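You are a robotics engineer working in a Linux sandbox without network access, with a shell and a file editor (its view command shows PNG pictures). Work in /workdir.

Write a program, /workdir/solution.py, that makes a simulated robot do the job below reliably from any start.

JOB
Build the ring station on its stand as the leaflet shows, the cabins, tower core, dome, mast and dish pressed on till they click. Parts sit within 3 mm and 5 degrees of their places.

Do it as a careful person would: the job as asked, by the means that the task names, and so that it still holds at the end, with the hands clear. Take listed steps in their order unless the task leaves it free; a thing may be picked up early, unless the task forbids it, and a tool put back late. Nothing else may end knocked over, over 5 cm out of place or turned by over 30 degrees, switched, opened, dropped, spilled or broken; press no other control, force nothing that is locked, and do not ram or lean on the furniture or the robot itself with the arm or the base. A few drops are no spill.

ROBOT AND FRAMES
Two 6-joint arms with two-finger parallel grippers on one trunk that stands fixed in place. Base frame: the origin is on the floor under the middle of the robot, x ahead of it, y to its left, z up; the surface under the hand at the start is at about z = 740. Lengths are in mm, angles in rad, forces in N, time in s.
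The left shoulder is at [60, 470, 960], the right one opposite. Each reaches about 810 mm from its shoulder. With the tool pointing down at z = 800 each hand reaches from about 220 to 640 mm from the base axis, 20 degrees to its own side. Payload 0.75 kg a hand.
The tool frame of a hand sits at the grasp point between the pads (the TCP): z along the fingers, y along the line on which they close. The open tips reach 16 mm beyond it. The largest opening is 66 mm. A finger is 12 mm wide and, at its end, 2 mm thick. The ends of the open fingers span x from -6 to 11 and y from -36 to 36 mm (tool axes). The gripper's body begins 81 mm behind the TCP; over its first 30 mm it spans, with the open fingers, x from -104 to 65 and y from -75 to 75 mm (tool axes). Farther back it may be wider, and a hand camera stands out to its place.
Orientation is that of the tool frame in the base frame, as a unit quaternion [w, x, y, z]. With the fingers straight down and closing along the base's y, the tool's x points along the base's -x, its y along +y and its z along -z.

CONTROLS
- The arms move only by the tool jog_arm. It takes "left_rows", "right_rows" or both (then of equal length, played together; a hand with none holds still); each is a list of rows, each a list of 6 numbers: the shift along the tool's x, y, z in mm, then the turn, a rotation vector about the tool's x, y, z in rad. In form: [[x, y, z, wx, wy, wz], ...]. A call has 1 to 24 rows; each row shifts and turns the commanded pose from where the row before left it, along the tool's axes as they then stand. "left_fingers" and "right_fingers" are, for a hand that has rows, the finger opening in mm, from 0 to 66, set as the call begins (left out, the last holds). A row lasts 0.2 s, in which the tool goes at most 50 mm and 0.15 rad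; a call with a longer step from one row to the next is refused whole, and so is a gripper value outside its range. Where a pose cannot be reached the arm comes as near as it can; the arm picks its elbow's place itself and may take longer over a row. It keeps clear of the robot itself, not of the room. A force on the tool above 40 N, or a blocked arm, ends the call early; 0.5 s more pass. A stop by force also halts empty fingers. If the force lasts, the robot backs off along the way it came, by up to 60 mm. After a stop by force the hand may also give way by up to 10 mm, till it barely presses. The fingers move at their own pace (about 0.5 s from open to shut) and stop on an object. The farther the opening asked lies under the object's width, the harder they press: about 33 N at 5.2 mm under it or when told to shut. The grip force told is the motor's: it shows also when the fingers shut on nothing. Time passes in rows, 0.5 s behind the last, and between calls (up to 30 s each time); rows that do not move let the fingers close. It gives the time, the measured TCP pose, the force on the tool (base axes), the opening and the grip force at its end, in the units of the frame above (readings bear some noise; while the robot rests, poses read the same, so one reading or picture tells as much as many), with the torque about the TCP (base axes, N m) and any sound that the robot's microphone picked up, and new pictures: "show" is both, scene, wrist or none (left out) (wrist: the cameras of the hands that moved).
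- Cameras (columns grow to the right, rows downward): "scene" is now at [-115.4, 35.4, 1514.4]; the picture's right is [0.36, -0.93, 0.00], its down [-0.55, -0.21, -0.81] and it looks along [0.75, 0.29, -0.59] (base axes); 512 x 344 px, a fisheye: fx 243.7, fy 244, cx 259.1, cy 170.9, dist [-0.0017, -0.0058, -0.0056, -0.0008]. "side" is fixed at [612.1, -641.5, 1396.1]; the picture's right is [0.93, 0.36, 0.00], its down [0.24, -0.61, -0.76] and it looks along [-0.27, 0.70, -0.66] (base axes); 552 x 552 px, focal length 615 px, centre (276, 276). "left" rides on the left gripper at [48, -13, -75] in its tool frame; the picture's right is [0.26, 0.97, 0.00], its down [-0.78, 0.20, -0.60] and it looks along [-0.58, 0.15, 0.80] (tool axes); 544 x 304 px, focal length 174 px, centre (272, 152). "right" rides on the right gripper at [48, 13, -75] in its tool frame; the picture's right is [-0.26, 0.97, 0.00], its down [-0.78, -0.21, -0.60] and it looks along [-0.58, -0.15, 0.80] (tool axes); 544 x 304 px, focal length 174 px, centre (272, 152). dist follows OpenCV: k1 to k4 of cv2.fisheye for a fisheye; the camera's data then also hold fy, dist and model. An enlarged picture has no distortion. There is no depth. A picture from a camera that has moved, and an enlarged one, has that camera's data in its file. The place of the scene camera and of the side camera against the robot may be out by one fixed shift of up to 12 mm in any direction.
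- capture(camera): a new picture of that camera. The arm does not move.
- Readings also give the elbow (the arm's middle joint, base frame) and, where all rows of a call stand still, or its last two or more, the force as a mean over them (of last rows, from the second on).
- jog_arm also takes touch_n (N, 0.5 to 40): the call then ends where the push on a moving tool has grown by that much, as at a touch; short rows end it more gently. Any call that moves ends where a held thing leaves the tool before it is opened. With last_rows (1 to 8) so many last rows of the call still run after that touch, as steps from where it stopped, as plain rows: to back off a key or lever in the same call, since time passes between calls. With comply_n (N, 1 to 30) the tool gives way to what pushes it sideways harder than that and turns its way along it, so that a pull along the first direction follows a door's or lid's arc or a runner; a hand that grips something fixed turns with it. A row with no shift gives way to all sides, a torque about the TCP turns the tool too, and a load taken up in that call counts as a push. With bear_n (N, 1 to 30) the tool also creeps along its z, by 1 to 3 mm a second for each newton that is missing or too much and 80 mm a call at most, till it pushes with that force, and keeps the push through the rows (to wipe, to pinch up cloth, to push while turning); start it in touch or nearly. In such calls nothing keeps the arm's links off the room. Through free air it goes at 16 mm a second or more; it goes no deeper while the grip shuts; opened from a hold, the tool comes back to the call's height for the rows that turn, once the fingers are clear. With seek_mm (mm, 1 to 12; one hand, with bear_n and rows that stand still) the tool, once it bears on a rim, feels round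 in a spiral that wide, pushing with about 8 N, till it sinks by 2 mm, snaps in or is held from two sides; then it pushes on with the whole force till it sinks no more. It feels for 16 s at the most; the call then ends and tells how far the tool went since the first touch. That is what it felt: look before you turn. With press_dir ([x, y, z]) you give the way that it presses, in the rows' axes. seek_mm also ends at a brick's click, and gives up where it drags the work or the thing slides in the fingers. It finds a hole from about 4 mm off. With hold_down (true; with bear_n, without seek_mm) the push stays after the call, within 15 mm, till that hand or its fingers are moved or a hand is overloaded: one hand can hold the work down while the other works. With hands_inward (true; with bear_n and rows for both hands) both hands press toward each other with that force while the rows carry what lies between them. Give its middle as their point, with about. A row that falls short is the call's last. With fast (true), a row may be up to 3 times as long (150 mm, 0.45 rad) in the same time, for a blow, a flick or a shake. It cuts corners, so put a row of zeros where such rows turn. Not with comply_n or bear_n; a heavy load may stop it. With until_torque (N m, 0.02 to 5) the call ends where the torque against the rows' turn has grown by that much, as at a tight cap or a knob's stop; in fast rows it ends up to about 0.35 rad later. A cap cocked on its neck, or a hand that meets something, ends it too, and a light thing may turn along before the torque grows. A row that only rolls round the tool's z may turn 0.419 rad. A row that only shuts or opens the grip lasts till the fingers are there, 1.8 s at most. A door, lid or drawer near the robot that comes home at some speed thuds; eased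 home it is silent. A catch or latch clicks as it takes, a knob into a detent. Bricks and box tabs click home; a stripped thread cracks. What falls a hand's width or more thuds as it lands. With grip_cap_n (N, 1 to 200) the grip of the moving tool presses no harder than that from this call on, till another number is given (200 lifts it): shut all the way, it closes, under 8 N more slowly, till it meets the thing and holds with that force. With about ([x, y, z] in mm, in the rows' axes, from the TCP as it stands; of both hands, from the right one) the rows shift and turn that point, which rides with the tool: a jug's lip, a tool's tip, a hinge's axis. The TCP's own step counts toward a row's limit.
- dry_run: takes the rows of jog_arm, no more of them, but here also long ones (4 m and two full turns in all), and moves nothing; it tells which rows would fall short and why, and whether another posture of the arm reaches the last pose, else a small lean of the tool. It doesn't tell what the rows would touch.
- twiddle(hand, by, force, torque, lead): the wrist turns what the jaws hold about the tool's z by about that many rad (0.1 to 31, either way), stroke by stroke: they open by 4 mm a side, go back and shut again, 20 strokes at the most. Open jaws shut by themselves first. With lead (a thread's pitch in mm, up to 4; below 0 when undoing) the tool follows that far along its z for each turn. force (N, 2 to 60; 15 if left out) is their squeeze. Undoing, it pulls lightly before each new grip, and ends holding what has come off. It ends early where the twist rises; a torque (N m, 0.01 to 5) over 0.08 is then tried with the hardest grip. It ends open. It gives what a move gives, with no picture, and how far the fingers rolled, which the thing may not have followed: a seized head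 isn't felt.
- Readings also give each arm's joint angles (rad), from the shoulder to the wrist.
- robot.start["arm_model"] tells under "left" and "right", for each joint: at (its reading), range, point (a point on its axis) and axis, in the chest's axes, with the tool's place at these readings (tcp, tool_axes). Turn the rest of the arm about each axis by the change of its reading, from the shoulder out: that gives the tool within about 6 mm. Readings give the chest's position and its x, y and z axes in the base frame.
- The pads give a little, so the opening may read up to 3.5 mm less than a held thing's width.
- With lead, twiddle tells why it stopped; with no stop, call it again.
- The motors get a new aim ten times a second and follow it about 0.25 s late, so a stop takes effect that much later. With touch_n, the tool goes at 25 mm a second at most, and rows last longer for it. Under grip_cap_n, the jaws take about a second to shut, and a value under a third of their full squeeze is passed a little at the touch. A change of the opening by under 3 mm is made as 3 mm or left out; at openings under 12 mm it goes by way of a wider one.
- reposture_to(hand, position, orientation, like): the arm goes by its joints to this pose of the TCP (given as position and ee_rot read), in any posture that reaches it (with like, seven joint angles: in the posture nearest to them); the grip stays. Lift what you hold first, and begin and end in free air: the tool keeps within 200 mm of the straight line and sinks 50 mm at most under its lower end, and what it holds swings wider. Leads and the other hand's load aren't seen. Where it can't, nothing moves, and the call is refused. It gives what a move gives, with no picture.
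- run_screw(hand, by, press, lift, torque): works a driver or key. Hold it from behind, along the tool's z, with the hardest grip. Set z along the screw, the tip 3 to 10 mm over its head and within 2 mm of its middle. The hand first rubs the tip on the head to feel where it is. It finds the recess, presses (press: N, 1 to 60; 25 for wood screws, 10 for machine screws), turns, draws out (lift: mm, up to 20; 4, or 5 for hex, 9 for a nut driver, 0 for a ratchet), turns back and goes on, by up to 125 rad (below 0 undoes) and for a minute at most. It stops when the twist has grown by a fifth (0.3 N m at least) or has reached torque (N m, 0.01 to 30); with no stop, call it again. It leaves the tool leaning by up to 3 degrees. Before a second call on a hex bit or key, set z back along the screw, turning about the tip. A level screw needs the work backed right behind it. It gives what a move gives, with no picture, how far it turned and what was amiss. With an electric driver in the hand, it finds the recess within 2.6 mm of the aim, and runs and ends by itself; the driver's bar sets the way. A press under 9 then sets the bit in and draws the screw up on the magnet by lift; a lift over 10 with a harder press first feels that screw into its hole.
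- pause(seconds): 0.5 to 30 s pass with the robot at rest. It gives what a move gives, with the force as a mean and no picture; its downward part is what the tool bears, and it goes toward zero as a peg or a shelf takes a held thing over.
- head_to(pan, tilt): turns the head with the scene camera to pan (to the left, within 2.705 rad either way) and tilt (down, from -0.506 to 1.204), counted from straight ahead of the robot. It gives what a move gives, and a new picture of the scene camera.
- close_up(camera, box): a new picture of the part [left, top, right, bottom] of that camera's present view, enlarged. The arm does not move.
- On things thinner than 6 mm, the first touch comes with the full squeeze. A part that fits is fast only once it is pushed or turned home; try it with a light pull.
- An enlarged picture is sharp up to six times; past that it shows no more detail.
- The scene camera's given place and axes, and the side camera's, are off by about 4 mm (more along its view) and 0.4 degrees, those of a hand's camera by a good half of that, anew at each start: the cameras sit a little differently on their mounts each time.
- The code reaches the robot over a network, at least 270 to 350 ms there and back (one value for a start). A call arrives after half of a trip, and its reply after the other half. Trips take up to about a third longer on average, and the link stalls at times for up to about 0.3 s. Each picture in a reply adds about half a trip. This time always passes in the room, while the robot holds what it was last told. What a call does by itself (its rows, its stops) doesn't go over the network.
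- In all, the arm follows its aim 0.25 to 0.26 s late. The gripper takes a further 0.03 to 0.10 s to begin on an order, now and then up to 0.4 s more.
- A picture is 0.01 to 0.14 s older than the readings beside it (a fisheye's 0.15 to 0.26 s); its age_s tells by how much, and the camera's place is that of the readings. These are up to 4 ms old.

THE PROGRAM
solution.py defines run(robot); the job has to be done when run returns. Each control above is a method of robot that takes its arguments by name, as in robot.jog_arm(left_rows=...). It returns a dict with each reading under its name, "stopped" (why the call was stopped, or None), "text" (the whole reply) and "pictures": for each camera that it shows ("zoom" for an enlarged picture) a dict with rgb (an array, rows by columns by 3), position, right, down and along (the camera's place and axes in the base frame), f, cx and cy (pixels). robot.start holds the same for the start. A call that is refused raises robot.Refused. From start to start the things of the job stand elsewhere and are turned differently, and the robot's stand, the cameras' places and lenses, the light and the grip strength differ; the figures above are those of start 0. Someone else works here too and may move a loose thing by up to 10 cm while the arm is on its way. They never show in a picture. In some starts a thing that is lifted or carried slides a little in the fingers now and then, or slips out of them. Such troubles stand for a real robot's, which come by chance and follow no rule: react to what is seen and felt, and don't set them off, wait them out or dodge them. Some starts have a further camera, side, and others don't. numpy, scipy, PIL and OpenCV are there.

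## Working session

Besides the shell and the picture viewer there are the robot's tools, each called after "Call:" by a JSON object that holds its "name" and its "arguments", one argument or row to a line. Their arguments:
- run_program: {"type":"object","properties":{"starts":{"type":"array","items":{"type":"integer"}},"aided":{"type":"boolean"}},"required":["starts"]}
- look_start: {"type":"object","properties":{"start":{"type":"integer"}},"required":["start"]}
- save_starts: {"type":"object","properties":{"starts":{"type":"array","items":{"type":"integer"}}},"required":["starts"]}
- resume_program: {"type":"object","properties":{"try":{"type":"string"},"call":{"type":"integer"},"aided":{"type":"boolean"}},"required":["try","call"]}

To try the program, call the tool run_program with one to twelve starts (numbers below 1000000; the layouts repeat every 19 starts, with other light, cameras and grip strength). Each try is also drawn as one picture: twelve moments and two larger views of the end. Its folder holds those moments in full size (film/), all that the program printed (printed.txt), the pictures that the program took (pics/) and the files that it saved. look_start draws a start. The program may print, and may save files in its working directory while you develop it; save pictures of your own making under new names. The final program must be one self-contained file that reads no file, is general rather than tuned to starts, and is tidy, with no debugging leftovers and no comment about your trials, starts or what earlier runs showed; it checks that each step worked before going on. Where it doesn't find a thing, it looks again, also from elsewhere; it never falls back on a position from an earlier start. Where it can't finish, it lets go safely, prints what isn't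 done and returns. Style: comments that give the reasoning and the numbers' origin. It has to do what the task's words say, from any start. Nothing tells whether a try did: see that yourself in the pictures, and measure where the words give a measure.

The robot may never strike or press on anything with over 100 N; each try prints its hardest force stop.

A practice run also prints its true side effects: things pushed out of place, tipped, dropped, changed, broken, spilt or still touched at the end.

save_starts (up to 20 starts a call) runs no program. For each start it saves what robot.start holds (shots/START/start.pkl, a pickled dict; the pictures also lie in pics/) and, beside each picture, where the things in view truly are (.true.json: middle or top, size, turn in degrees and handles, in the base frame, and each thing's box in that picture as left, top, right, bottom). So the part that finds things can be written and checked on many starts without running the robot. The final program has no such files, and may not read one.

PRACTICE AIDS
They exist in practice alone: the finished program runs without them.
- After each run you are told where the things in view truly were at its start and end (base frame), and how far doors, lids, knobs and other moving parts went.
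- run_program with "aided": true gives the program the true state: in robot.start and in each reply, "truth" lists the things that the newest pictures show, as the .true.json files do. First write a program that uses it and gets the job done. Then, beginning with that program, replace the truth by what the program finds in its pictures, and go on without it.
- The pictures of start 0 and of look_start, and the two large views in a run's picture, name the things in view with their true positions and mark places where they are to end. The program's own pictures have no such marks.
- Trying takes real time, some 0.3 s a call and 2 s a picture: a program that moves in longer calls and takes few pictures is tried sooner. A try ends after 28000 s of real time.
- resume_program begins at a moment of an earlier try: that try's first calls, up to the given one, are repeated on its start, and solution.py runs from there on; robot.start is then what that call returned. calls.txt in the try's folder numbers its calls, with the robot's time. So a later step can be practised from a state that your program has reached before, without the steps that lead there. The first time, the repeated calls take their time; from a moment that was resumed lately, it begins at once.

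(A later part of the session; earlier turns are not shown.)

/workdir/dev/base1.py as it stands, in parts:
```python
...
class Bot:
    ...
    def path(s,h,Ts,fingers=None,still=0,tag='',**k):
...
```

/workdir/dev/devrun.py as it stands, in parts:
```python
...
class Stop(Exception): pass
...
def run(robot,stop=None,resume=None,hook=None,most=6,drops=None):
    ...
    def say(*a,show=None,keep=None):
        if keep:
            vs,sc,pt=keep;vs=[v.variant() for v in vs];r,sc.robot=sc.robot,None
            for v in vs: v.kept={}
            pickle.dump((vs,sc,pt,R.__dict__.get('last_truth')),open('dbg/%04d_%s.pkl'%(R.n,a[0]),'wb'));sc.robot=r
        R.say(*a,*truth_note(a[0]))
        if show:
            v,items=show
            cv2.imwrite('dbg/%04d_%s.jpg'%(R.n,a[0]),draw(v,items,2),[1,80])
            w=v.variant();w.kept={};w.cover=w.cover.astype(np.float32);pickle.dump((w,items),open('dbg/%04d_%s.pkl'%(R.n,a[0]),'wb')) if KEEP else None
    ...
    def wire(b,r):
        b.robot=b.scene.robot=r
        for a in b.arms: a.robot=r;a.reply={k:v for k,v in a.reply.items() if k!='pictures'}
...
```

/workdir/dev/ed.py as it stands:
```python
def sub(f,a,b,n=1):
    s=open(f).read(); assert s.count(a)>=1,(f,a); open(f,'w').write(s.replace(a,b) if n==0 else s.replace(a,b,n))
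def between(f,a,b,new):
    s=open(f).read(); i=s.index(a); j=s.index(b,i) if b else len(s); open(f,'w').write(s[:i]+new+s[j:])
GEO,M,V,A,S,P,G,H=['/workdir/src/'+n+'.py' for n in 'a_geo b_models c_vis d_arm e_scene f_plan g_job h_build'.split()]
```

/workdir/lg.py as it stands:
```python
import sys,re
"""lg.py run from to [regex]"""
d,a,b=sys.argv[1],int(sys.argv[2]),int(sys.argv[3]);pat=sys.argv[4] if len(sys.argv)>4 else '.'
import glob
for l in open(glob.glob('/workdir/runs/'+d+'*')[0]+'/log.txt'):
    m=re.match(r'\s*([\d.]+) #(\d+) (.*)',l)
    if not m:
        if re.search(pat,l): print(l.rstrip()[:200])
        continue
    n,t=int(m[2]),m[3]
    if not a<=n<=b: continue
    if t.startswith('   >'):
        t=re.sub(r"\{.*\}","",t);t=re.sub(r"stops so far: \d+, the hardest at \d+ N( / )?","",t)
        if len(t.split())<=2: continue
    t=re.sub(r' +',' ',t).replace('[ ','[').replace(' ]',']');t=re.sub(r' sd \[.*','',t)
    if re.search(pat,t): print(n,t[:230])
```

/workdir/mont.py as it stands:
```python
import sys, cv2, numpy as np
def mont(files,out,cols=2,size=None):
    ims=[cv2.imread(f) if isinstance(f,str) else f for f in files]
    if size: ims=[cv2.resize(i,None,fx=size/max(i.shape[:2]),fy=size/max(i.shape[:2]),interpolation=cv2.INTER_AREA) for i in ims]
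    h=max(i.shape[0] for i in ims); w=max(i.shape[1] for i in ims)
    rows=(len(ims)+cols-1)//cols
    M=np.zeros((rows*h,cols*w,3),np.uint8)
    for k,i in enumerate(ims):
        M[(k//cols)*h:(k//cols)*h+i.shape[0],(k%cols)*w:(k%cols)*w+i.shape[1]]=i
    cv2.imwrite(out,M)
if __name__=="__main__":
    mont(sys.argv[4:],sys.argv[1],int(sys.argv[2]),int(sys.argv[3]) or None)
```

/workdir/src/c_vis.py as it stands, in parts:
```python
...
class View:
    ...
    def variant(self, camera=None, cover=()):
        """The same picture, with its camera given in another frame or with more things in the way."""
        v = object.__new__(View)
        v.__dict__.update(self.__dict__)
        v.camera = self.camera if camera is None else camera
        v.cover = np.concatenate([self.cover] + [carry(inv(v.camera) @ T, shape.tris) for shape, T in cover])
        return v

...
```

Call:
{"name": "run_program", "arguments": {
  "starts": [49,52,53,55,56,59,60,62,64,69,70,73]
}}

```text
start 49: the program ran to its end; ended at 1533 s after 1055 calls; force stops 0; side effects: none; picture: runs/048_start49/film.png
truly, at the start (base frame, mm): station stand middle [418.0, -61.0, 773.0], turned -15.0 degrees; ring segment middle [609.0, 189.0, 745.0], turned 63.0 degrees; cabin middle [493.0, 228.0, 754.0], turned 106.0 degrees; ring segment middle [438.0, 237.0, 750.0], turned -89.0 degrees; cabin middle [470.0, 108.0, 754.0], turned 169.0 degrees; ring segment middle [380.0, 236.0, 750.0], turned -89.0 degrees; cabin middle [365.0, 121.0, 754.0], turned -89.0 degrees; ring segment middle [322.0, 235.0, 750.0], turned -89.0 degrees; cabin middle [301.0, 121.0, 754.0], turned -89.0 degrees; deck ring middle [421.0, -349.0, 750.0], turned 79.0 degrees; solar panel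 middle [496.0, -245.0, 785.0], turned -90.0 degrees; solar panel middle [496.0, -335.0, 785.0], turned -90.0 degrees; tower core middle [415.0, -214.0, 759.0], turned -53.0 degrees; dome middle [298.0, -267.0, 756.0], turned 57.0 degrees; mast middle [415.0, -274.0, 751.0], turned 134.0 degrees; radar dish middle [319.0, -341.0, 754.0], turned -33.0 degrees
truly, at the end (base frame, mm): station stand middle [418.0, -61.0, 773.0], turned -15.0 degrees; ring segment middle [454.0, -123.0, 793.0], turned -150.0 degrees; cabin middle [341.0, -40.0, 807.0], turned 165.0 degrees; ring segment middle [382.0, 2.0, 793.0], turned 30.0 degrees; cabin middle [439.0, 16.0, 807.0], turned -105.0 degrees; ring segment middle [481.0, -25.0, 793.0], turned -60.0 degrees; cabin middle [397.0, -138.0, 807.0], turned 76.0 degrees; ring segment middle [355.0, -97.0, 793.0], turned 120.0 degrees; cabin middle [495.0, -82.0, 807.0], turned 165.0 degrees; deck ring middle [418.0, -61.0, 837.0], turned 74.0 degrees; solar panel middle [464.0, -73.0, 827.0], turned -15.0 degrees; solar panel middle [371.0, -49.0, 827.0], turned -16.0 degrees; tower core middle [418.0, -61.0, 820.0], turned 25.0 degrees; dome middle [418.0, -61.0, 854.0], turned -123.0 degrees; mast middle [418.0, -61.0, 877.0], turned -75.0 degrees; radar dish middle [418.0, -61.0, 900.0], turned 159.0 degrees
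Taking stock: the cabin would not go on.
[]

start 52: the program ran to its end; ended at 1417 s after 863 calls; force stops 0; side effects: none; picture: runs/048_start52/film.png
truly, at the start (base frame, mm): station stand middle [477.0, -56.0, 773.0], turned -84.0 degrees; ring segment middle [608.0, 238.0, 750.0], turned -94.0 degrees; cabin middle [596.0, 125.0, 754.0], turned -94.0 degrees; ring segment middle [550.0, 242.0, 750.0], turned -94.0 degrees; cabin middle [532.0, 129.0, 754.0], turned -94.0 degrees; ring segment middle [492.0, 246.0, 750.0], turned -94.0 degrees; cabin middle [468.0, 133.0, 754.0], turned -94.0 degrees; ring segment middle [408.0, 271.0, 750.0], turned 51.0 degrees; cabin middle [415.0, 183.0, 754.0], turned -83.0 degrees; deck ring middle [522.0, -332.0, 750.0], turned -90.0 degrees; solar panel middle [596.0, -245.0, 785.0], turned -90.0 degrees; solar panel middle [596.0, -335.0, 785.0], turned -90.0 degrees; tower core middle [523.0, -269.0, 759.0], turned 91.0 degrees; dome middle [453.0, -283.0, 756.0], turned -16.0 degrees; mast middle [438.0, -407.0, 746.0], turned -132.0 degrees; radar dish middle [361.0, -319.0, 749.0], turned -50.0 degrees
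truly, at the end (base frame, mm): station stand middle [478.0, -56.0, 773.0], turned -85.0 degrees; ring segment middle [524.0, -1.0, 793.0], turned -40.0 degrees; cabin middle [557.0, -49.0, 807.0], turned -174.0 degrees; ring segment middle [533.0, -102.0, 793.0], turned -130.0 degrees; cabin middle [470.0, 23.0, 807.0], turned -84.0 degrees; ring segment middle [422.0, -10.0, 793.0], turned 51.0 degrees; cabin middle [485.0, -136.0, 807.0], turned 96.0 degrees; ring segment middle [432.0, -112.0, 793.0], turned 140.0 degrees; cabin middle [398.0, -64.0, 807.0], turned 6.0 degrees; deck ring middle [478.0, -57.0, 837.0], turned 146.0 degrees; solar panel middle [473.0, -9.0, 827.0], turned -85.0 degrees; solar panel middle [481.0, -104.0, 827.0], turned -85.0 degrees; tower core middle [478.0, -56.0, 820.0], turned 140.0 degrees; dome middle [478.0, -56.0, 854.0], turned -166.0 degrees; mast middle [478.0, -56.0, 877.0], turned -89.0 degrees; radar dish middle [478.0, -56.0, 900.0], turned 155.0 degrees
[]

start 53: the program ran to its end; ended at 1279 s after 839 calls; force stops 0; side effects: none; picture: runs/048_start53/film.png
truly, at the start (base frame, mm): station stand middle [429.0, -14.0, 773.0], turned -92.0 degrees; ring segment middle [551.0, 294.0, 750.0], turned -90.0 degrees; cabin middle [548.0, 180.0, 754.0], turned -90.0 degrees; ring segment middle [493.0, 293.0, 750.0], turned -90.0 degrees; cabin middle [484.0, 179.0, 754.0], turned -90.0 degrees; ring segment middle [435.0, 293.0, 750.0], turned -90.0 degrees; cabin middle [420.0, 179.0, 754.0], turned -90.0 degrees; ring segment middle [377.0, 292.0, 750.0], turned -90.0 degrees; cabin middle [334.0, 187.0, 754.0], turned 31.0 degrees; deck ring middle [484.0, -292.0, 750.0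], turned -72.0 degrees; solar panel middle [540.0, -196.0, 785.0], turned -92.0 degrees; solar panel middle [537.0, -286.0, 785.0], turned -92.0 degrees; tower core middle [507.0, -197.0, 759.0], turned -48.0 degrees; dome middle [428.0, -193.0, 756.0], turned -127.0 degrees; mast middle [379.0, -266.0, 751.0], turned 143.0 degrees; radar dish middle [341.0, -345.0, 749.0], turned 17.0 degrees
truly, at the end (base frame, mm): station stand middle [429.0, -13.0, 773.0], turned -92.0 degrees; ring segment middle [380.0, 39.0, 793.0], turned 43.0 degrees; cabin middle [509.0, -15.0, 807.0], turned 179.0 degrees; ring segment middle [482.0, 37.0, 793.0], turned -47.0 degrees; cabin middle [427.0, -93.0, 807.0], turned -92.0 degrees; ring segment middle [377.0, -63.0, 793.0], turned 133.0 degrees; cabin middle [432.0, 67.0, 807.0], turned 88.0 degrees; ring segment middle [479.0, -66.0, 793.0], turned -137.0 degrees; cabin middle [350.0, -11.0, 807.0], turned 179.0 degrees; deck ring middle [429.0, -13.0, 837.0], turned 0.0 degrees; solar panel middle [429.0, 35.0, 827.0], turned -92.0 degrees; solar panel middle [428.0, -61.0, 827.0], turned 88.0 degrees; tower core middle [429.0, -13.0, 820.0], turned -50.0 degrees; dome middle [429.0, -13.0, 854.0], turned 101.0 degrees; mast middle [429.0, -13.0, 877.0], turned -73.0 degrees; radar dish middle [429.0, -13.0, 900.0], turned -152.0 degrees
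[]

start 55: the program ran to its end; ended at 1284 s after 736 calls; force stops 0; side effects: none; picture: runs/048_start55/film.png
truly, at the start (base frame, mm): station stand middle [518.0, -54.0, 773.0], turned -89.0 degrees; ring segment middle [600.0, 226.0, 750.0], turned -90.0 degrees; cabin middle [596.0, 112.0, 754.0], turned -90.0 degrees; ring segment middle [542.0, 226.0, 750.0], turned -90.0 degrees; cabin middle [532.0, 112.0, 754.0], turned -90.0 degrees; ring segment middle [484.0, 226.0, 750.0], turned -90.0 degrees; cabin middle [468.0, 112.0, 754.0], turned -90.0 degrees; ring segment middle [428.0, 238.0, 750.0], turned 99.0 degrees; cabin middle [394.0, 150.0, 754.0], turned -70.0 degrees; deck ring middle [458.0, -313.0, 750.0], turned -115.0 degrees; solar panel middle [596.0, -245.0, 785.0], turned -90.0 degrees; solar panel middle [596.0, -335.0, 785.0], turned -90.0 degrees; tower core middle [391.0, -295.0, 759.0], turned 21.0 degrees; dome middle [430.0, -232.0, 756.0], turned -90.0 degrees; mast middle [430.0, -192.0, 754.0], turned -178.0 degrees; radar dish middle [349.0, -229.0, 751.0], turned 107.0 degrees
truly, at the end (base frame, mm): station stand middle [518.0, -54.0, 773.0], turned -90.0 degrees; ring segment middle [569.0, -105.0, 793.0], turned -135.0 degrees; cabin middle [518.0, 26.0, 807.0], turned -90.0 degrees; ring segment middle [467.0, -3.0, 793.0], turned 45.0 degrees; cabin middle [598.0, -54.0, 807.0], turned -180.0 degrees; ring segment middle [467.0, -105.0, 793.0], turned 135.0 degrees; cabin middle [518.0, -134.0, 807.0], turned -90.0 degrees; ring segment middle [569.0, -3.0, 793.0], turned -45.0 degrees; cabin middle [438.0, -54.0, 807.0], turned 0.0 degrees; deck ring middle [518.0, -54.0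, 837.0], turned 60.0 degrees; solar panel middle [596.0, -245.0, 785.0], turned -90.0 degrees; solar panel middle [596.0, -335.0, 785.0], turned -90.0 degrees; tower core middle [518.0, -54.0, 820.0], turned 178.0 degrees; dome middle [430.0, -232.0, 756.0], turned -90.0 degrees; mast middle [430.0, -192.0, 754.0], turned -178.0 degrees; radar dish middle [349.0, -229.0, 751.0], turned 107.0 degrees
Taking stock: something keeps the hand from the cabin.
Taking stock: the cabin has moved.
Taking stock: the right arm fell short.
Taking stock: the right arm fell short.
^^^^^
  File "/workdir/src/h_build.py", line 87, in inspect
    self.search_around(thing.centre)
    ~~~~~~~~~~~~~~~~~~^^^^^^^^^^^^^^
  File "/workdir/src/g_job.py", line 136, in search_around
    say('before', keep=(views, scene, point))    #DEBUG
    ~~~^^^^^^^^^^^^^^^^^^^^^^^^^^^^^^^^^^^^^^
  File "/workdir/dev/devrun.py", line 28, in say
    pickle.dump((vs,sc,pt,R.__dict__.get('last_truth')),open('dbg/%04d_%s.pkl'%(R.n,a[0]),'wb'));sc.robot=r
    ~~~~~~~~~~~^^^^^^^^^^^^^^^^^^^^^^^^^^^^^^^^^^^^^^^^^^^^^^^^^^^^^^^^^^^^^^^^^^^^^^^^^^^^^^^^^
TypeError: cannot pickle 'TextIOWrapper' instances

start 56: the program ran to its end; ended at 1256 s after 786 calls; force stops 0; side effects: none; picture: runs/048_start56/film.png
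truly, at the start (base frame, mm): station stand middle [489.0, 4.0, 773.0], turned -91.0 degrees; ring segment middle [600.0, 276.0, 750.0], turned -90.0 degrees; cabin middle [596.0, 162.0, 754.0], turned -90.0 degrees; ring segment middle [540.0, 294.0, 750.0], turned -97.0 degrees; cabin middle [532.0, 162.0, 754.0], turned -90.0 degrees; ring segment middle [484.0, 276.0, 750.0], turned -90.0 degrees; cabin middle [468.0, 162.0, 754.0], turned -90.0 degrees; ring segment middle [426.0, 276.0, 750.0], turned -90.0 degrees; cabin middle [381.0, 148.0, 754.0], turned -164.0 degrees; deck ring middle [490.0, -291.0, 750.0], turned 58.0 degrees; solar panel middle [596.0, -189.0, 785.0], turned -91.0 degrees; solar panel middle [595.0, -279.0, 785.0], turned -91.0 degrees; tower core middle [476.0, -194.0, 759.0], turned -139.0 degrees; dome middle [543.0, -204.0, 756.0], turned -180.0 degrees; mast middle [414.0, -303.0, 751.0], turned -154.0 degrees; radar dish middle [360.0, -248.0, 749.0], turned 32.0 degrees
truly, at the end (base frame, mm): station stand middle [488.0, 3.0, 773.0], turned -93.0 degrees; ring segment middle [536.0, -51.0, 793.0], turned -138.0 degrees; cabin middle [568.0, -1.0, 807.0], turned -3.0 degrees; ring segment middle [542.0, 51.0, 793.0], turned -48.0 degrees; cabin middle [492.0, 83.0, 807.0], turned -93.0 degrees; ring segment middle [440.0, 57.0, 793.0], turned 42.0 degrees; cabin middle [408.0, 7.0, 807.0], turned -2.0 degrees; ring segment middle [434.0, -45.0, 793.0], turned 132.0 degrees; cabin middle [484.0, -77.0, 807.0], turned 86.0 degrees; deck ring middle [488.0, 3.0, 837.0], turned -169.0 degrees; solar panel middle [490.0, 51.0, 827.0], turned -93.0 degrees; solar panel middle [487.0, -45.0, 827.0], turned -93.0 degrees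; tower core middle [488.0, 3.0, 820.0], turned 170.0 degrees; dome middle [488.0, 3.0, 854.0], turned -124.0 degrees; mast middle [488.0, 3.0, 877.0], turned 72.0 degrees; radar dish middle [488.0, 3.0, 900.0], turned 178.0 degrees
[]

start 59: the program ran to its end; ended at 1450 s after 913 calls; force stops 0; side effects: none; picture: runs/048_start59/film.png
truly, at the start (base frame, mm): station stand middle [506.0, -56.0, 773.0], turned -89.0 degrees; ring segment middle [665.0, 270.0, 745.0], turned 109.0 degrees; cabin middle [588.0, 127.0, 754.0], turned -90.0 degrees; ring segment middle [534.0, 241.0, 750.0], turned -90.0 degrees; cabin middle [524.0, 127.0, 754.0], turned -90.0 degrees; ring segment middle [476.0, 241.0, 750.0], turned -90.0 degrees; cabin middle [458.0, 144.0, 754.0], turned 95.0 degrees; ring segment middle [418.0, 240.0, 750.0], turned -90.0 degrees; cabin middle [383.0, 129.0, 754.0], turned -10.0 degrees; deck ring middle [515.0, -299.0, 750.0], turned 138.0 degrees; solar panel middle [596.0, -239.0, 785.0], turned -93.0 degrees; solar panel middle [591.0, -329.0, 785.0], turned -93.0 degrees; tower core middle [501.0, -207.0, 759.0], turned -123.0 degrees; dome middle [431.0, -216.0, 756.0], turned -93.0 degrees; mast middle [449.0, -329.0, 751.0], turned -76.0 degrees; radar dish middle [393.0, -337.0, 754.0], turned -8.0 degrees
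truly, at the end (base frame, mm): station stand middle [506.0, -56.0, 773.0], turned -89.0 degrees; ring segment middle [456.0, -108.0, 793.0], turned 136.0 degrees; cabin middle [504.0, 24.0, 807.0], turned -89.0 degrees; ring segment middle [558.0, -106.0, 793.0], turned -134.0 degrees; cabin middle [586.0, -54.0, 807.0], turned -179.0 degrees; ring segment middle [556.0, -4.0, 793.0], turned -44.0 degrees; cabin middle [507.0, -136.0, 807.0], turned 91.0 degrees; ring segment middle [454.0, -6.0, 793.0], turned 46.0 degrees; cabin middle [426.0, -57.0, 807.0], turned -178.0 degrees; deck ring middle [505.0, -55.0, 837.0], turned 150.0 degrees; solar panel middle [504.0, -8.0, 827.0], turned -89.0 degrees; solar panel middle [505.0, -104.0, 827.0], turned -89.0 degrees; tower core middle [506.0, -56.0, 820.0], turned -64.0 degrees; dome middle [506.0, -56.0, 854.0], turned 52.0 degrees; mast middle [506.0, -56.0, 877.0], turned -89.0 degrees; radar dish middle [506.0, -56.0, 900.0], turned -128.0 degrees
[]

start 60: the program ran to its end; ended at 1336 s after 874 calls; force stops 0; side effects: none; picture: runs/048_start60/film.png
truly, at the start (base frame, mm): station stand middle [368.0, -16.0, 773.0], turned 78.0 degrees; ring segment middle [578.0, 302.0, 745.0], turned -76.0 degrees; cabin middle [496.0, 162.0, 754.0], turned -90.0 degrees; ring segment middle [464.0, 290.0, 750.0], turned -72.0 degrees; cabin middle [432.0, 162.0, 754.0], turned -90.0 degrees; ring segment middle [384.0, 276.0, 750.0], turned -90.0 degrees; cabin middle [368.0, 162.0, 754.0], turned -90.0 degrees; ring segment middle [307.0, 314.0, 750.0], turned 49.0 degrees; cabin middle [304.0, 162.0, 754.0], turned -90.0 degrees; deck ring middle [420.0, -273.0, 750.0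], turned -73.0 degrees; solar panel middle [491.0, -205.0, 785.0], turned -87.0 degrees; solar panel middle [496.0, -295.0, 785.0], turned -87.0 degrees; tower core middle [383.0, -185.0, 759.0], turned 61.0 degrees; dome middle [300.0, -340.0, 756.0], turned -66.0 degrees; mast middle [418.0, -217.0, 751.0], turned -139.0 degrees; radar dish middle [355.0, -272.0, 754.0], turned -73.0 degrees
truly, at the end (base frame, mm): station stand middle [368.0, -15.0, 773.0], turned 78.0 degrees; ring segment middle [429.0, 24.0, 793.0], turned -57.0 degrees; cabin middle [385.0, 63.0, 807.0], turned -102.0 degrees; ring segment middle [407.0, -76.0, 793.0], turned -147.0 degrees; cabin middle [351.0, -94.0, 807.0], turned -102.0 degrees; ring segment middle [307.0, -55.0, 793.0], turned 123.0 degrees; cabin middle [446.0, -32.0, 807.0], turned -12.0 degrees; ring segment middle [329.0, 45.0, 793.0], turned 33.0 degrees; cabin middle [290.0, 1.0, 807.0], turned -12.0 degrees; deck ring middle [368.0, -16.0, 837.0], turned -44.0 degrees; solar panel middle [358.0, -62.0, 827.0], turned -103.0 degrees; solar panel middle [378.0, 31.0, 827.0], turned -102.0 degrees; tower core middle [368.0, -15.0, 820.0], turned -97.0 degrees; dome middle [368.0, -15.0, 854.0], turned -178.0 degrees; mast middle [368.0, -15.0, 877.0], turned -72.0 degrees; radar dish middle [368.0, -15.0, 900.0], turned -180.0 degrees
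Taking stock: the mast was not caught.
[]

start 62: the program ran to its end; ended at 1417 s after 891 calls; force stops 0; side effects: none; picture: runs/048_start62/film.png
truly, at the start (base frame, mm): station stand middle [526.0, -150.0, 773.0], turned 89.0 degrees; ring segment middle [662.0, 128.0, 745.0], turned 22.0 degrees; cabin middle [530.0, 35.0, 754.0], turned -6.0 degrees; ring segment middle [492.0, 126.0, 750.0], turned -90.0 degrees; cabin middle [482.0, 12.0, 754.0], turned -90.0 degrees; ring segment middle [434.0, 126.0, 750.0], turned -90.0 degrees; cabin middle [421.0, -6.0, 754.0], turned -78.0 degrees; ring segment middle [376.0, 126.0, 750.0], turned -90.0 degrees; cabin middle [326.0, 15.0, 754.0], turned 175.0 degrees; deck ring middle [448.0, -418.0, 750.0], turned -137.0 degrees; solar panel middle [543.0, -354.0, 785.0], turned -90.0 degrees; solar panel middle [543.0, -444.0, 785.0], turned -90.0 degrees; tower core middle [506.0, -330.0, 759.0], turned -30.0 degrees; dome middle [401.0, -338.0, 756.0], turned -17.0 degrees; mast middle [319.0, -287.0, 746.0], turned 96.0 degrees; radar dish middle [345.0, -477.0, 754.0], turned -149.0 degrees
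truly, at the end (base frame, mm): station stand middle [526.0, -150.0, 773.0], turned 89.0 degrees; ring segment middle [578.0, -100.0, 793.0], turned -46.0 degrees; cabin middle [606.0, -152.0, 807.0], turned -1.0 degrees; ring segment middle [474.0, -199.0, 793.0], turned 134.0 degrees; cabin middle [528.0, -70.0, 807.0], turned -91.0 degrees; ring segment middle [576.0, -202.0, 793.0], turned -136.0 degrees; cabin middle [446.0, -148.0, 807.0], turned 179.0 degrees; ring segment middle [476.0, -97.0, 793.0], turned 44.0 degrees; cabin middle [524.0, -230.0, 807.0], turned -92.0 degrees; deck ring middle [526.0, -149.0, 837.0], turned 106.0 degrees; solar panel middle [527.0, -102.0, 827.0], turned -91.0 degrees; solar panel middle [526.0, -198.0, 827.0], turned 88.0 degrees; tower core middle [526.0, -150.0, 820.0], turned -74.0 degrees; dome middle [526.0, -150.0, 854.0], turned 88.0 degrees; mast middle [526.0, -150.0, 877.0], turned 107.0 degrees; radar dish middle [526.0, -150.0, 900.0], turned 38.0 degrees
Taking stock: the segment has moved.
[]

start 64: the program ran to its end; ended at 1275 s after 803 calls; force stops 0; side effects: none; picture: runs/048_start64/film.png
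truly, at the start (base frame, mm): station stand middle [497.0, -64.0, 773.0], turned 172.0 degrees; ring segment middle [714.0, 265.0, 745.0], turned 50.0 degrees; cabin middle [596.0, 112.0, 754.0], turned -90.0 degrees; ring segment middle [581.0, 256.0, 750.0], turned 21.0 degrees; cabin middle [505.0, 92.0, 754.0], turned -93.0 degrees; ring segment middle [484.0, 226.0, 750.0], turned -90.0 degrees; cabin middle [556.0, 175.0, 754.0], turned -131.0 degrees; ring segment middle [426.0, 226.0, 750.0], turned -90.0 degrees; cabin middle [404.0, 112.0, 754.0], turned -90.0 degrees; deck ring middle [541.0, -303.0, 750.0], turned -73.0 degrees; solar panel middle [596.0, -245.0, 785.0], turned -90.0 degrees; solar panel middle [596.0, -335.0, 785.0], turned -90.0 degrees; tower core middle [548.0, -232.0, 760.0], turned 22.0 degrees; dome middle [435.0, -210.0, 756.0], turned 72.0 degrees; mast middle [620.0, -182.0, 751.0], turned 130.0 degrees; radar dish middle [360.0, -266.0, 749.0], turned -156.0 degrees
truly, at the end (base frame, mm): station stand middle [497.0, -63.0, 773.0], turned 173.0 degrees; ring segment middle [540.0, -121.0, 793.0], turned -142.0 degrees; cabin middle [417.0, -53.0, 807.0], turned 173.0 degrees; ring segment middle [453.0, -6.0, 793.0], turned 38.0 degrees; cabin middle [507.0, 16.0, 807.0], turned -98.0 degrees; ring segment middle [554.0, -19.0, 793.0], turned -53.0 degrees; cabin middle [576.0, -74.0, 807.0], turned -8.0 degrees; ring segment middle [439.0, -107.0, 793.0], turned 128.0 degrees; cabin middle [486.0, -143.0, 807.0], turned -97.0 degrees; deck ring middle [496.0, -63.0, 837.0], turned 20.0 degrees; solar panel middle [597.0, -246.0, 785.0], turned -91.0 degrees; solar panel middle [598.0, -336.0, 785.0], turned -91.0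 degrees; tower core middle [497.0, -63.0, 820.0], turned 158.0 degrees; dome middle [497.0, -63.0, 854.0], turned -128.0 degrees; mast middle [680.0, -163.0, 746.0], turned 157.0 degrees; radar dish middle [360.0, -266.0, 749.0], turned -156.0 degrees
Taking stock: the segment has moved.
Taking stock: no hand can take the mast.
Taking stock: the mast was not caught.
^^^^^
  File "/workdir/src/h_build.py", line 87, in inspect
    self.search_around(thing.centre)
    ~~~~~~~~~~~~~~~~~~^^^^^^^^^^^^^^
  File "/workdir/src/g_job.py", line 136, in search_around
    say('before', keep=(views, scene, point))    #DEBUG
    ~~~^^^^^^^^^^^^^^^^^^^^^^^^^^^^^^^^^^^^^^
  File "/workdir/dev/devrun.py", line 28, in say
    pickle.dump((vs,sc,pt,R.__dict__.get('last_truth')),open('dbg/%04d_%s.pkl'%(R.n,a[0]),'wb'));sc.robot=r
    ~~~~~~~~~~~^^^^^^^^^^^^^^^^^^^^^^^^^^^^^^^^^^^^^^^^^^^^^^^^^^^^^^^^^^^^^^^^^^^^^^^^^^^^^^^^^
TypeError: cannot pickle 'TextIOWrapper' instances

start 69: the program ran to its end; ended at 1395 s after 871 calls; force stops 0; side effects: none; picture: runs/048_start69/film.png
truly, at the start (base frame, mm): station stand middle [486.0, -4.0, 773.0], turned 0.0 degrees; ring segment middle [554.0, 273.0, 750.0], turned -90.0 degrees; cabin middle [548.0, 180.0, 754.0], turned 67.0 degrees; ring segment middle [496.0, 273.0, 750.0], turned -90.0 degrees; cabin middle [486.0, 159.0, 754.0], turned -90.0 degrees; ring segment middle [438.0, 273.0, 750.0], turned -90.0 degrees; cabin middle [422.0, 159.0, 754.0], turned -90.0 degrees; ring segment middle [380.0, 272.0, 750.0], turned -90.0 degrees; cabin middle [358.0, 158.0, 754.0], turned -90.0 degrees; deck ring middle [467.0, -295.0, 750.0], turned -85.0 degrees; solar panel middle [533.0, -202.0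, 785.0], turned -85.0 degrees; solar panel middle [541.0, -292.0, 785.0], turned -85.0 degrees; tower core middle [482.0, -218.0, 759.0], turned -123.0 degrees; dome middle [330.0, -203.0, 756.0], turned -97.0 degrees; mast middle [552.0, -138.0, 751.0], turned 113.0 degrees; radar dish middle [351.0, -291.0, 754.0], turned -136.0 degrees
truly, at the end (base frame, mm): station stand middle [485.0, -4.0, 773.0], turned 0.0 degrees; ring segment middle [537.0, 47.0, 793.0], turned -45.0 degrees; cabin middle [565.0, -4.0, 807.0], turned 0.0 degrees; ring segment middle [435.0, 48.0, 793.0], turned 45.0 degrees; cabin middle [486.0, 76.0, 807.0], turned -90.0 degrees; ring segment middle [434.0, -55.0, 793.0], turned 135.0 degrees; cabin middle [405.0, -3.0, 807.0], turned 0.0 degrees; ring segment middle [536.0, -55.0, 793.0], turned -135.0 degrees; cabin middle [485.0, -84.0, 807.0], turned -90.0 degrees; deck ring middle [485.0, -4.0, 837.0], turned -163.0 degrees; solar panel middle [534.0, -3.0, 827.0], turned 180.0 degrees; solar panel middle [438.0, -4.0, 827.0], turned 0.0 degrees; tower core middle [485.0, -4.0, 820.0], turned -91.0 degrees; dome middle [485.0, -4.0, 854.0], turned 66.0 degrees; mast middle [485.0, -4.0, 877.0], turned 35.0 degrees; radar dish middle [485.0, -4.0, 900.0], turned 65.0 degrees
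[]

start 70: the program ran to its end; ended at 1528 s after 967 calls; force stops 0; side effects: none; picture: runs/048_start70/film.png
truly, at the start (base frame, mm): station stand middle [477.0, -59.0, 773.0], turned -92.0 degrees; ring segment middle [550.0, 243.0, 750.0], turned -93.0 degrees; cabin middle [539.0, 129.0, 754.0], turned -93.0 degrees; ring segment middle [492.0, 246.0, 750.0], turned -93.0 degrees; cabin middle [476.0, 133.0, 754.0], turned -93.0 degrees; ring segment middle [434.0, 249.0, 750.0], turned -93.0 degrees; cabin middle [412.0, 136.0, 754.0], turned -93.0 degrees; ring segment middle [376.0, 252.0, 750.0], turned -93.0 degrees; cabin middle [329.0, 195.0, 754.0], turned -10.0 degrees; deck ring middle [472.0, -332.0, 750.0], turned -90.0 degrees; solar panel middle [546.0, -245.0, 785.0], turned -90.0 degrees; solar panel middle [546.0, -335.0, 785.0], turned -90.0 degrees; tower core middle [501.0, -265.0, 759.0], turned 129.0 degrees; dome middle [410.0, -254.0, 756.0], turned -109.0 degrees; mast middle [277.0, -368.0, 746.0], turned 131.0 degrees; radar dish middle [346.0, -334.0, 754.0], turned 56.0 degrees
truly, at the end (base frame, mm): station stand middle [477.0, -58.0, 773.0], turned -92.0 degrees; ring segment middle [530.0, -9.0, 793.0], turned -47.0 degrees; cabin middle [557.0, -61.0, 807.0], turned -1.0 degrees; ring segment middle [527.0, -111.0, 793.0], turned -137.0 degrees; cabin middle [475.0, -138.0, 807.0], turned -92.0 degrees; ring segment middle [428.0, -6.0, 793.0], turned 43.0 degrees; cabin middle [480.0, 22.0, 807.0], turned 87.0 degrees; ring segment middle [425.0, -108.0, 793.0], turned 133.0 degrees; cabin middle [397.0, -56.0, 807.0], turned -1.0 degrees; deck ring middle [477.0, -58.0, 837.0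], turned 81.0 degrees; solar panel middle [477.0, -10.0, 827.0], turned -92.0 degrees; solar panel middle [474.0, -106.0, 827.0], turned 88.0 degrees; tower core middle [477.0, -58.0, 820.0], turned 174.0 degrees; dome middle [477.0, -58.0, 854.0], turned 46.0 degrees; mast middle [477.0, -58.0, 877.0], turned 98.0 degrees; radar dish middle [477.0, -58.0, 900.0], turned -32.0 degrees
[]

start 73: the program ran to its end; ended at 1383 s after 899 calls; force stops 0; side effects: none; picture: runs/048_start73/film.png
truly, at the start (base frame, mm): station stand middle [501.0, 41.0, 773.0], turned -94.0 degrees; ring segment middle [725.0, 335.0, 745.0], turned 97.0 degrees; cabin middle [596.0, 212.0, 754.0], turned -90.0 degrees; ring segment middle [542.0, 326.0, 750.0], turned -90.0 degrees; cabin middle [532.0, 212.0, 754.0], turned -90.0 degrees; ring segment middle [484.0, 326.0, 750.0], turned -90.0 degrees; cabin middle [468.0, 212.0, 754.0], turned -90.0 degrees; ring segment middle [387.0, 324.0, 750.0], turned 87.0 degrees; cabin middle [404.0, 212.0, 754.0], turned -90.0 degrees; deck ring middle [522.0, -232.0, 750.0], turned -90.0 degrees; solar panel middle [596.0, -145.0, 785.0], turned -90.0 degrees; solar panel middle [596.0, -235.0, 785.0], turned -90.0 degrees; tower core middle [480.0, -139.0, 759.0], turned -151.0 degrees; dome middle [554.0, -140.0, 756.0], turned -125.0 degrees; mast middle [437.0, -159.0, 751.0], turned -147.0 degrees; radar dish middle [381.0, -260.0, 754.0], turned -1.0 degrees
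truly, at the end (base frame, mm): station stand middle [501.0, 41.0, 773.0], turned -94.0 degrees; ring segment middle [548.0, -14.0, 793.0], turned -139.0 degrees; cabin middle [581.0, 35.0, 807.0], turned -4.0 degrees; ring segment middle [454.0, 95.0, 793.0], turned 41.0 degrees; cabin middle [422.0, 47.0, 807.0], turned 176.0 degrees; ring segment middle [556.0, 88.0, 793.0], turned -49.0 degrees; cabin middle [507.0, 121.0, 807.0], turned 85.0 degrees; ring segment middle [447.0, -6.0, 793.0], turned 131.0 degrees; cabin middle [495.0, -39.0, 807.0], turned -94.0 degrees; deck ring middle [501.0, 41.0, 837.0], turned 47.0 degrees; solar panel middle [498.0, -7.0, 827.0], turned -94.0 degrees; solar panel middle [506.0, 88.0, 827.0], turned -94.0 degrees; tower core middle [501.0, 41.0, 820.0], turned 180.0 degrees; dome middle [501.0, 41.0, 854.0], turned -57.0 degrees; mast middle [501.0, 41.0, 877.0], turned 176.0 degrees; radar dish middle [501.0, 41.0, 900.0], turned -164.0 degrees
[]
```

```bash
cd /workdir; python3 - <<'EOF'
import sys; sys.path.insert(0,'/workdir/dev')
from ed import *
sub('/workdir/dev/devrun.py',"""vs,sc,pt=keep;vs=[v.variant() for v in vs];r,sc.robot=sc.robot,None""","""vs,sc,pt=keep;vs=[v.variant() for v in vs];wire(B[0],None)""")
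sub('/workdir/dev/devrun.py',"""'wb'));sc.robot=r""","""'wb'));wire(B[0],R)""")
EOF
python3 lg.py 048_start55 0 2000 'TROUBLE|inspect (dome|cabin)|pick.*(dome|cabin)|at grasp|checkpoint dome' | awk '$1>270' | cut -c1-180 | tail -32; echo; python3 lg.py 048_start64 0 2000 'TROUBLE|mast|at grasp|gripped|second|fallen' | awk '$1>690' | cut -c1-180
```

```text
295 pick left cabin cost 1.5 lean 35 width 19.7 skew [0. 0. 0.] [391.5 148.62 751.22] 
305 at grasp [-0.33 -0.2 0.89 -0.05 0.24 -0.11] [-3.1 1.6 1.1]
335 inspect cabin match 0.93 n 500 [-0.47 0.09 1.98] tilt 0.1
335 pick left cabin cost 1.5 lean 35 width 19.7 skew [0. 0. 0.] [599.3 113.36 752.07] 
345 at grasp [-0.1 1.06 -1.06 0.03 0.06 -0.24] [-8.8 8. 3.5]
377 inspect cabin match 0.93 n 500 [-0.1 0.07 1.61] tilt 0.6
377 pick left cabin cost 5.8 lean 14 width 19.7 skew [0. 0. 0.] [533.57 113.09 750.79] relay
384 at grasp [-4.49 4.74 -14.23 0.88 1.19 0.39] [-9.5 8.2 12.6]
384 TROUBLE something keeps the hand from the cabin
410 inspect cabin match 0.93 n 500 [0.08 0.06 1.17] tilt 0.3
410 pick left cabin cost 5.7 lean 7 width 19.7 skew [0. 0. 0.] [469.1 112.79 750.22] relay
413 TROUBLE the cabin has moved
438 inspect cabin match 0.97 n 500 [-0.08 -0.01 1.86] tilt 0.4
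438 pick left cabin cost 5.6 lean 14 width 19.7 skew [0. 0. 0.] [464.23 198.1 751.04] relay
446 at grasp [0.3 -0.17 0.17 -0.16 0.29 0.22] [2.7 -1.9 2.]
467 inspect cabin match 0.96 n 500 [0.03 -0. 0.85] tilt 0.2
467 pick right cabin cost 0.5 lean 7 width 19.7 skew [0. 0. 0.] [390.31 0.57 744.89] 
476 at grasp [0.07 0.71 1.15 -0.03 0.28 0.01] [2.7 3.9 0.7]
510 inspect cabin match 0.89 n 500 [-0.3 -0.08 1.47] tilt 0.2
510 pick left cabin cost 12.5 lean 14 width 19.7 skew [0. 0. 0.] [535.7 110.72 750.65] relay
520 at grasp [-0.07 0.51 -1.08 -0.19 0.01 0.11] [-5.2 5. 2.6]
542 inspect cabin match 0.91 n 500 [-0.5 -0.43 0.72] tilt 0.1
542 pick right cabin cost 6.7 lean 35 width 41.5 skew [0. 0. 0.] [414.32 21.91 745.81] 
551 at grasp [-0.46 0.55 0.13 -0.15 -0.08 0.03] [-1.5 -2.3 2.5]
590 at grasp [-0.25 -1. 0.76 -0.15 -0.03 -0.02] [-3.7 -2.5 1.]
634 at grasp [0. -0.02 -0.12 -0.23 -0.4 0.44] [-3.9 -1.4 2.1]
677 == checkpoint dome 10 cpu 99
682 TROUBLE the right arm fell short
698 == checkpoint dome 10 cpu 107
703 TROUBLE the right arm fell short
719 == checkpoint dome 10 cpu 115
723 inspect dome match 0.26 n 234 [-1.43 -9.87 0.13] tilt 100.0

693 at grasp [-0.11 0.44 0.3 0.19 -0.13 0.13] [-6.9 -6.9 2.2]
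694 gripped 32.3
722 == checkpoint mast 11 cpu 78
734 fallen [('mast', 0.66, array([624.45, -177.57, 751.29]), 63)] False
734 TROUBLE no hand can take the mast
750 == checkpoint mast 11 cpu 87
754 inspect mast match 0.77 n 341 [-0.41 0.21 0.1] tilt 67.7
754 pick right mast cost 10.9 lean 28 width 9.6 skew [0. 0. 0.] [627.81 -182.33 750.93] 
758 second match 0.82 n 275 [0.05 -0.14 0.26]
762 at grasp [-1.67 -0.3 -2.82 -0.09 0.29 -0.29] [0.1 -0.9 5.8]
763 gripped 0.0
766 TROUBLE the mast was not caught
784 == checkpoint mast 11 cpu 95
788 inspect mast match 0.02 n 329 [-0.53 0.1 -0.16] tilt 67.8
```

```bash
cd /workdir; python3 lg.py 048_start55 677 723 . | cut -c1-200 | head -24; python3 lg.py 048_start55 377 385 . | cut -c1-200; python3 lg.py 048_start64 754 766 . | cut -c1-200;  python3 mont.py /tmp/m.png 3 540 runs/048_start55/dbg/0723_inspect.jpg runs/048_start55/dbg/0079_scan.jpg runs/048_start55/dbg/0380_second.jpg runs/048_start64/dbg/0754_inspect.jpg runs/048_start64/dbg/0758_second.jpg runs/048_start64/dbg/0788_inspect.jpg; ls runs/048_start55/dbg | grep '^03[78]'
```

```text
677 station match 0.71 n 292 [0.08 1.84 -0.19 0.15 -0.22 0.35]
677 station match 0.75 n 294 [0.32 -0.23 -0.5 0.16 0.19 -0.01]
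677 placed deck match 0.95 n 319 [-0.19 0.1 0.28 0.02 -0.14 -0.41]
677 placed cabin clicked match 0.75 n 501 [0.05 -0.13 0.42 -0.66 0.07 -0.03]
677 placed cabin clicked match 0.76 n 622 [-0.09 -0.22 0.38 -0.38 -0.38 0.]
677 placed cabin clicked match 0.76 n 663 [0.02 -0.21 0.03 -0.37 0.02 -0.16]
677 placed cabin clicked match 0.76 n 662 [-0.07 -0.16 0.06 -0.42 0.31 0.58]
677 placed segment match 0.78 n 245 [-0.44 -0.1 0.4 0.19 0.51 0.34]
677 placed segment match 0.92 n 277 [0.01 -0.22 0.28 -0.13 -1.69 -0.15]
677 placed segment match 0.91 n 524 [-0.31 0.23 -0.08 0.24 -0.14 0.09]
677 placed segment match 0.86 n 288 [-0.49 -0.05 0.27 -0.17 -0.41 -0.07]
677 == checkpoint dome 10 cpu 99
682  > jog_arm right hand out of reach, approached as far as the arm can: row 4 (row 4: the arm would meet the robot's body; short by 6.0 mm and 0.052 rad)
682 TROUBLE the right arm fell short
698 station match 0.74 n 294 [0.1 1.67 0.12 0.07 -0.18 0.36]
698 station match 0.74 n 283 [0.4 -0.18 -0.4 0.23 0.16 0.08]
698 placed deck match 0.93 n 316 [-0.15 0.14 0.27 0.05 -0.17 -0.38]
698 placed cabin clicked match 0.74 n 498 [-0.01 -0.25 0.27 -0.88 0.22 0.05]
698 placed cabin clicked match 0.77 n 622 [-0.15 -0.17 0.26 -0.42 -0.22 0.07]
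698 placed cabin clicked match 0.76 n 658 [-0.01 -0.28 -0.02 -0.6 -0.03 -0.17]
698 placed cabin clicked match 0.76 n 650 [-0.13 -0.16 0.09 -0.28 0.42 0.56]
698 placed segment match 0.78 n 242 [-0.31 -0.09 0.31 0.01 0.2 0.23]
698 placed segment match 0.94 n 304 [0.02 -0.25 0.21 -0.19 -2.07 -0.17]
698 placed segment match 0.90 n 518 [-0.33 0.12 -0.1 0.19 -0.17 0.08]
377 inspect cabin match 0.93 n 500 [-0.1 0.07 1.61] tilt 0.6
377 pick left cabin cost 5.8 lean 14 width 19.7 skew [0. 0. 0.] [533.57 113.09 750.79] relay
381 second match 0.73 n 500 [0.3 -0.41 -0.31]
384 at grasp [-4.49 4.74 -14.23 0.88 1.19 0.39] [-9.5 8.2 12.6]
384 TROUBLE something keeps the hand from the cabin
  File "/workdir/dev/devrun.py", line 73, in run
    else: b.build();b.finish();print(b.undone());R.say('undone',b.undone())
          ~~~~~~~^^
  File "/workdir/src/h_build.py", line 604, in build
    if not self.advance():
           ~~~~~~~~~~~~^^
  File "/workdir/src/h_build.py", line 571, in advance
    self.fetch(things)
    ~~~~~~~~~~^^^^^^^^
  File "/workdir/src/h_build.py", line 586, in fetch
    plan = self.approach(plan)
  File "/workdir/src/h_build.py", line 110, in approach
    self.inspect(arm, thing)
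    ~~~~~~~~~~~~^^^^^^^^^^^^
  File "/workdir/src/h_build.py", line 87, in inspect
    self.search_around(thing.centre)
    ~~~~~~~~~~~~~~~~~~^^^^^^^^^^^^^^
  File "/workdir/src/g_job.py", line 136, in search_around
    say('before', keep=(views, scene, point))    #DEBUG
    ~~~^^^^^^^^^^^^^^^^^^^^^^^^^^^^^^^^^^^^^^
  File "/workdir/dev/devrun.py", line 28, in say
    pickle.dump((vs,sc,pt,R.__dict__.get('last_truth')),open('dbg/%04d_%s.pkl'%(R.n,a[0]),'wb'));sc.robot=r
    ~~~~~~~~~~~^^^^^^^^^^^^^^^^^^^^^^^^^^^^^^^^^^^^^^^^^^^^^^^^^^^^^^^^^^^^^^^^^^^^^^^^^^^^^^^^^
TypeError: cannot pickle 'TextIOWrapper' instances
754 inspect mast match 0.77 n 341 [-0.41 0.21 0.1] tilt 67.7
754 pick right mast cost 10.9 lean 28 width 9.6 skew [0. 0. 0.] [627.81 -182.33 750.93] 
758 second match 0.82 n 275 [0.05 -0.14 0.26]
762 at grasp [-1.67 -0.3 -2.82 -0.09 0.29 -0.29] [0.1 -0.9 5.8]
763 gripped 0.0
766 TROUBLE the mast was not caught
  File "/workdir/dev/devrun.py", line 73, in run
    else: b.build();b.finish();print(b.undone());R.say('undone',b.undone())
          ~~~~~~~^^
  File "/workdir/src/h_build.py", line 604, in build
    if not self.advance():
           ~~~~~~~~~~~~^^
  File "/workdir/src/h_build.py", line 571, in advance
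    self.fetch(things)
    ~~~~~~~~~~^^^^^^^^
  File "/workdir/src/h_build.py", line 586, in fetch
    plan = self.approach(plan)
  File "/workdir/src/h_build.py", line 110, in approach
    self.inspect(arm, thing)
    ~~~~~~~~~~~~^^^^^^^^^^^^
  File "/workdir/src/h_build.py", line 87, in inspect
    self.search_around(thing.centre)
    ~~~~~~~~~~~~~~~~~~^^^^^^^^^^^^^^
  File "/workdir/src/g_job.py", line 136, in search_around
    say('before', keep=(views, scene, point))    #DEBUG
    ~~~^^^^^^^^^^^^^^^^^^^^^^^^^^^^^^^^^^^^^^
  File "/workdir/dev/devrun.py", line 28, in say
    pickle.dump((vs,sc,pt,R.__dict__.get('last_truth')),open('dbg/%04d_%s.pkl'%(R.n,a[0]),'wb'));sc.robot=r
    ~~~~~~~~~~~^^^^^^^^^^^^^^^^^^^^^^^^^^^^^^^^^^^^^^^^^^^^^^^^^^^^^^^^^^^^^^^^^^^^^^^^^^^^^^^^^
TypeError: cannot pickle 'TextIOWrapper' instances
0373_placed.jpg
0373_placed.pkl
0373_station.jpg
0373_station.pkl
0377_inspect.jpg
0377_inspect.pkl
0381_second.jpg
0381_second.pkl[ WARN:0@0.019] global loadsave.cpp:275 findDecoder imread_('runs/048_start55/dbg/0380_second.jpg'): can't open/read file: check file path/integrity
Traceback (most recent call last):
  File "/workdir/mont.py", line 12, in <module>
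    mont(sys.argv[4:],sys.argv[1],int(sys.argv[2]),int(sys.argv[3]) or None)
    ~~~~^^^^^^^^^^^^^^^^^^^^^^^^^^^^^^^^^^^^^^^^^^^^^^^^^^^^^^^^^^^^^^^^^^^^
  File "/workdir/mont.py", line 4, in mont
    if size: ims=[cv2.resize(i,None,fx=size/max(i.shape[:2]),fy=size/max(i.shape[:2]),interpolation=cv2.INTER_AREA) for i in ims]
                                                ^^^^^^^
AttributeError: 'NoneType' object has no attribute 'shape'
```

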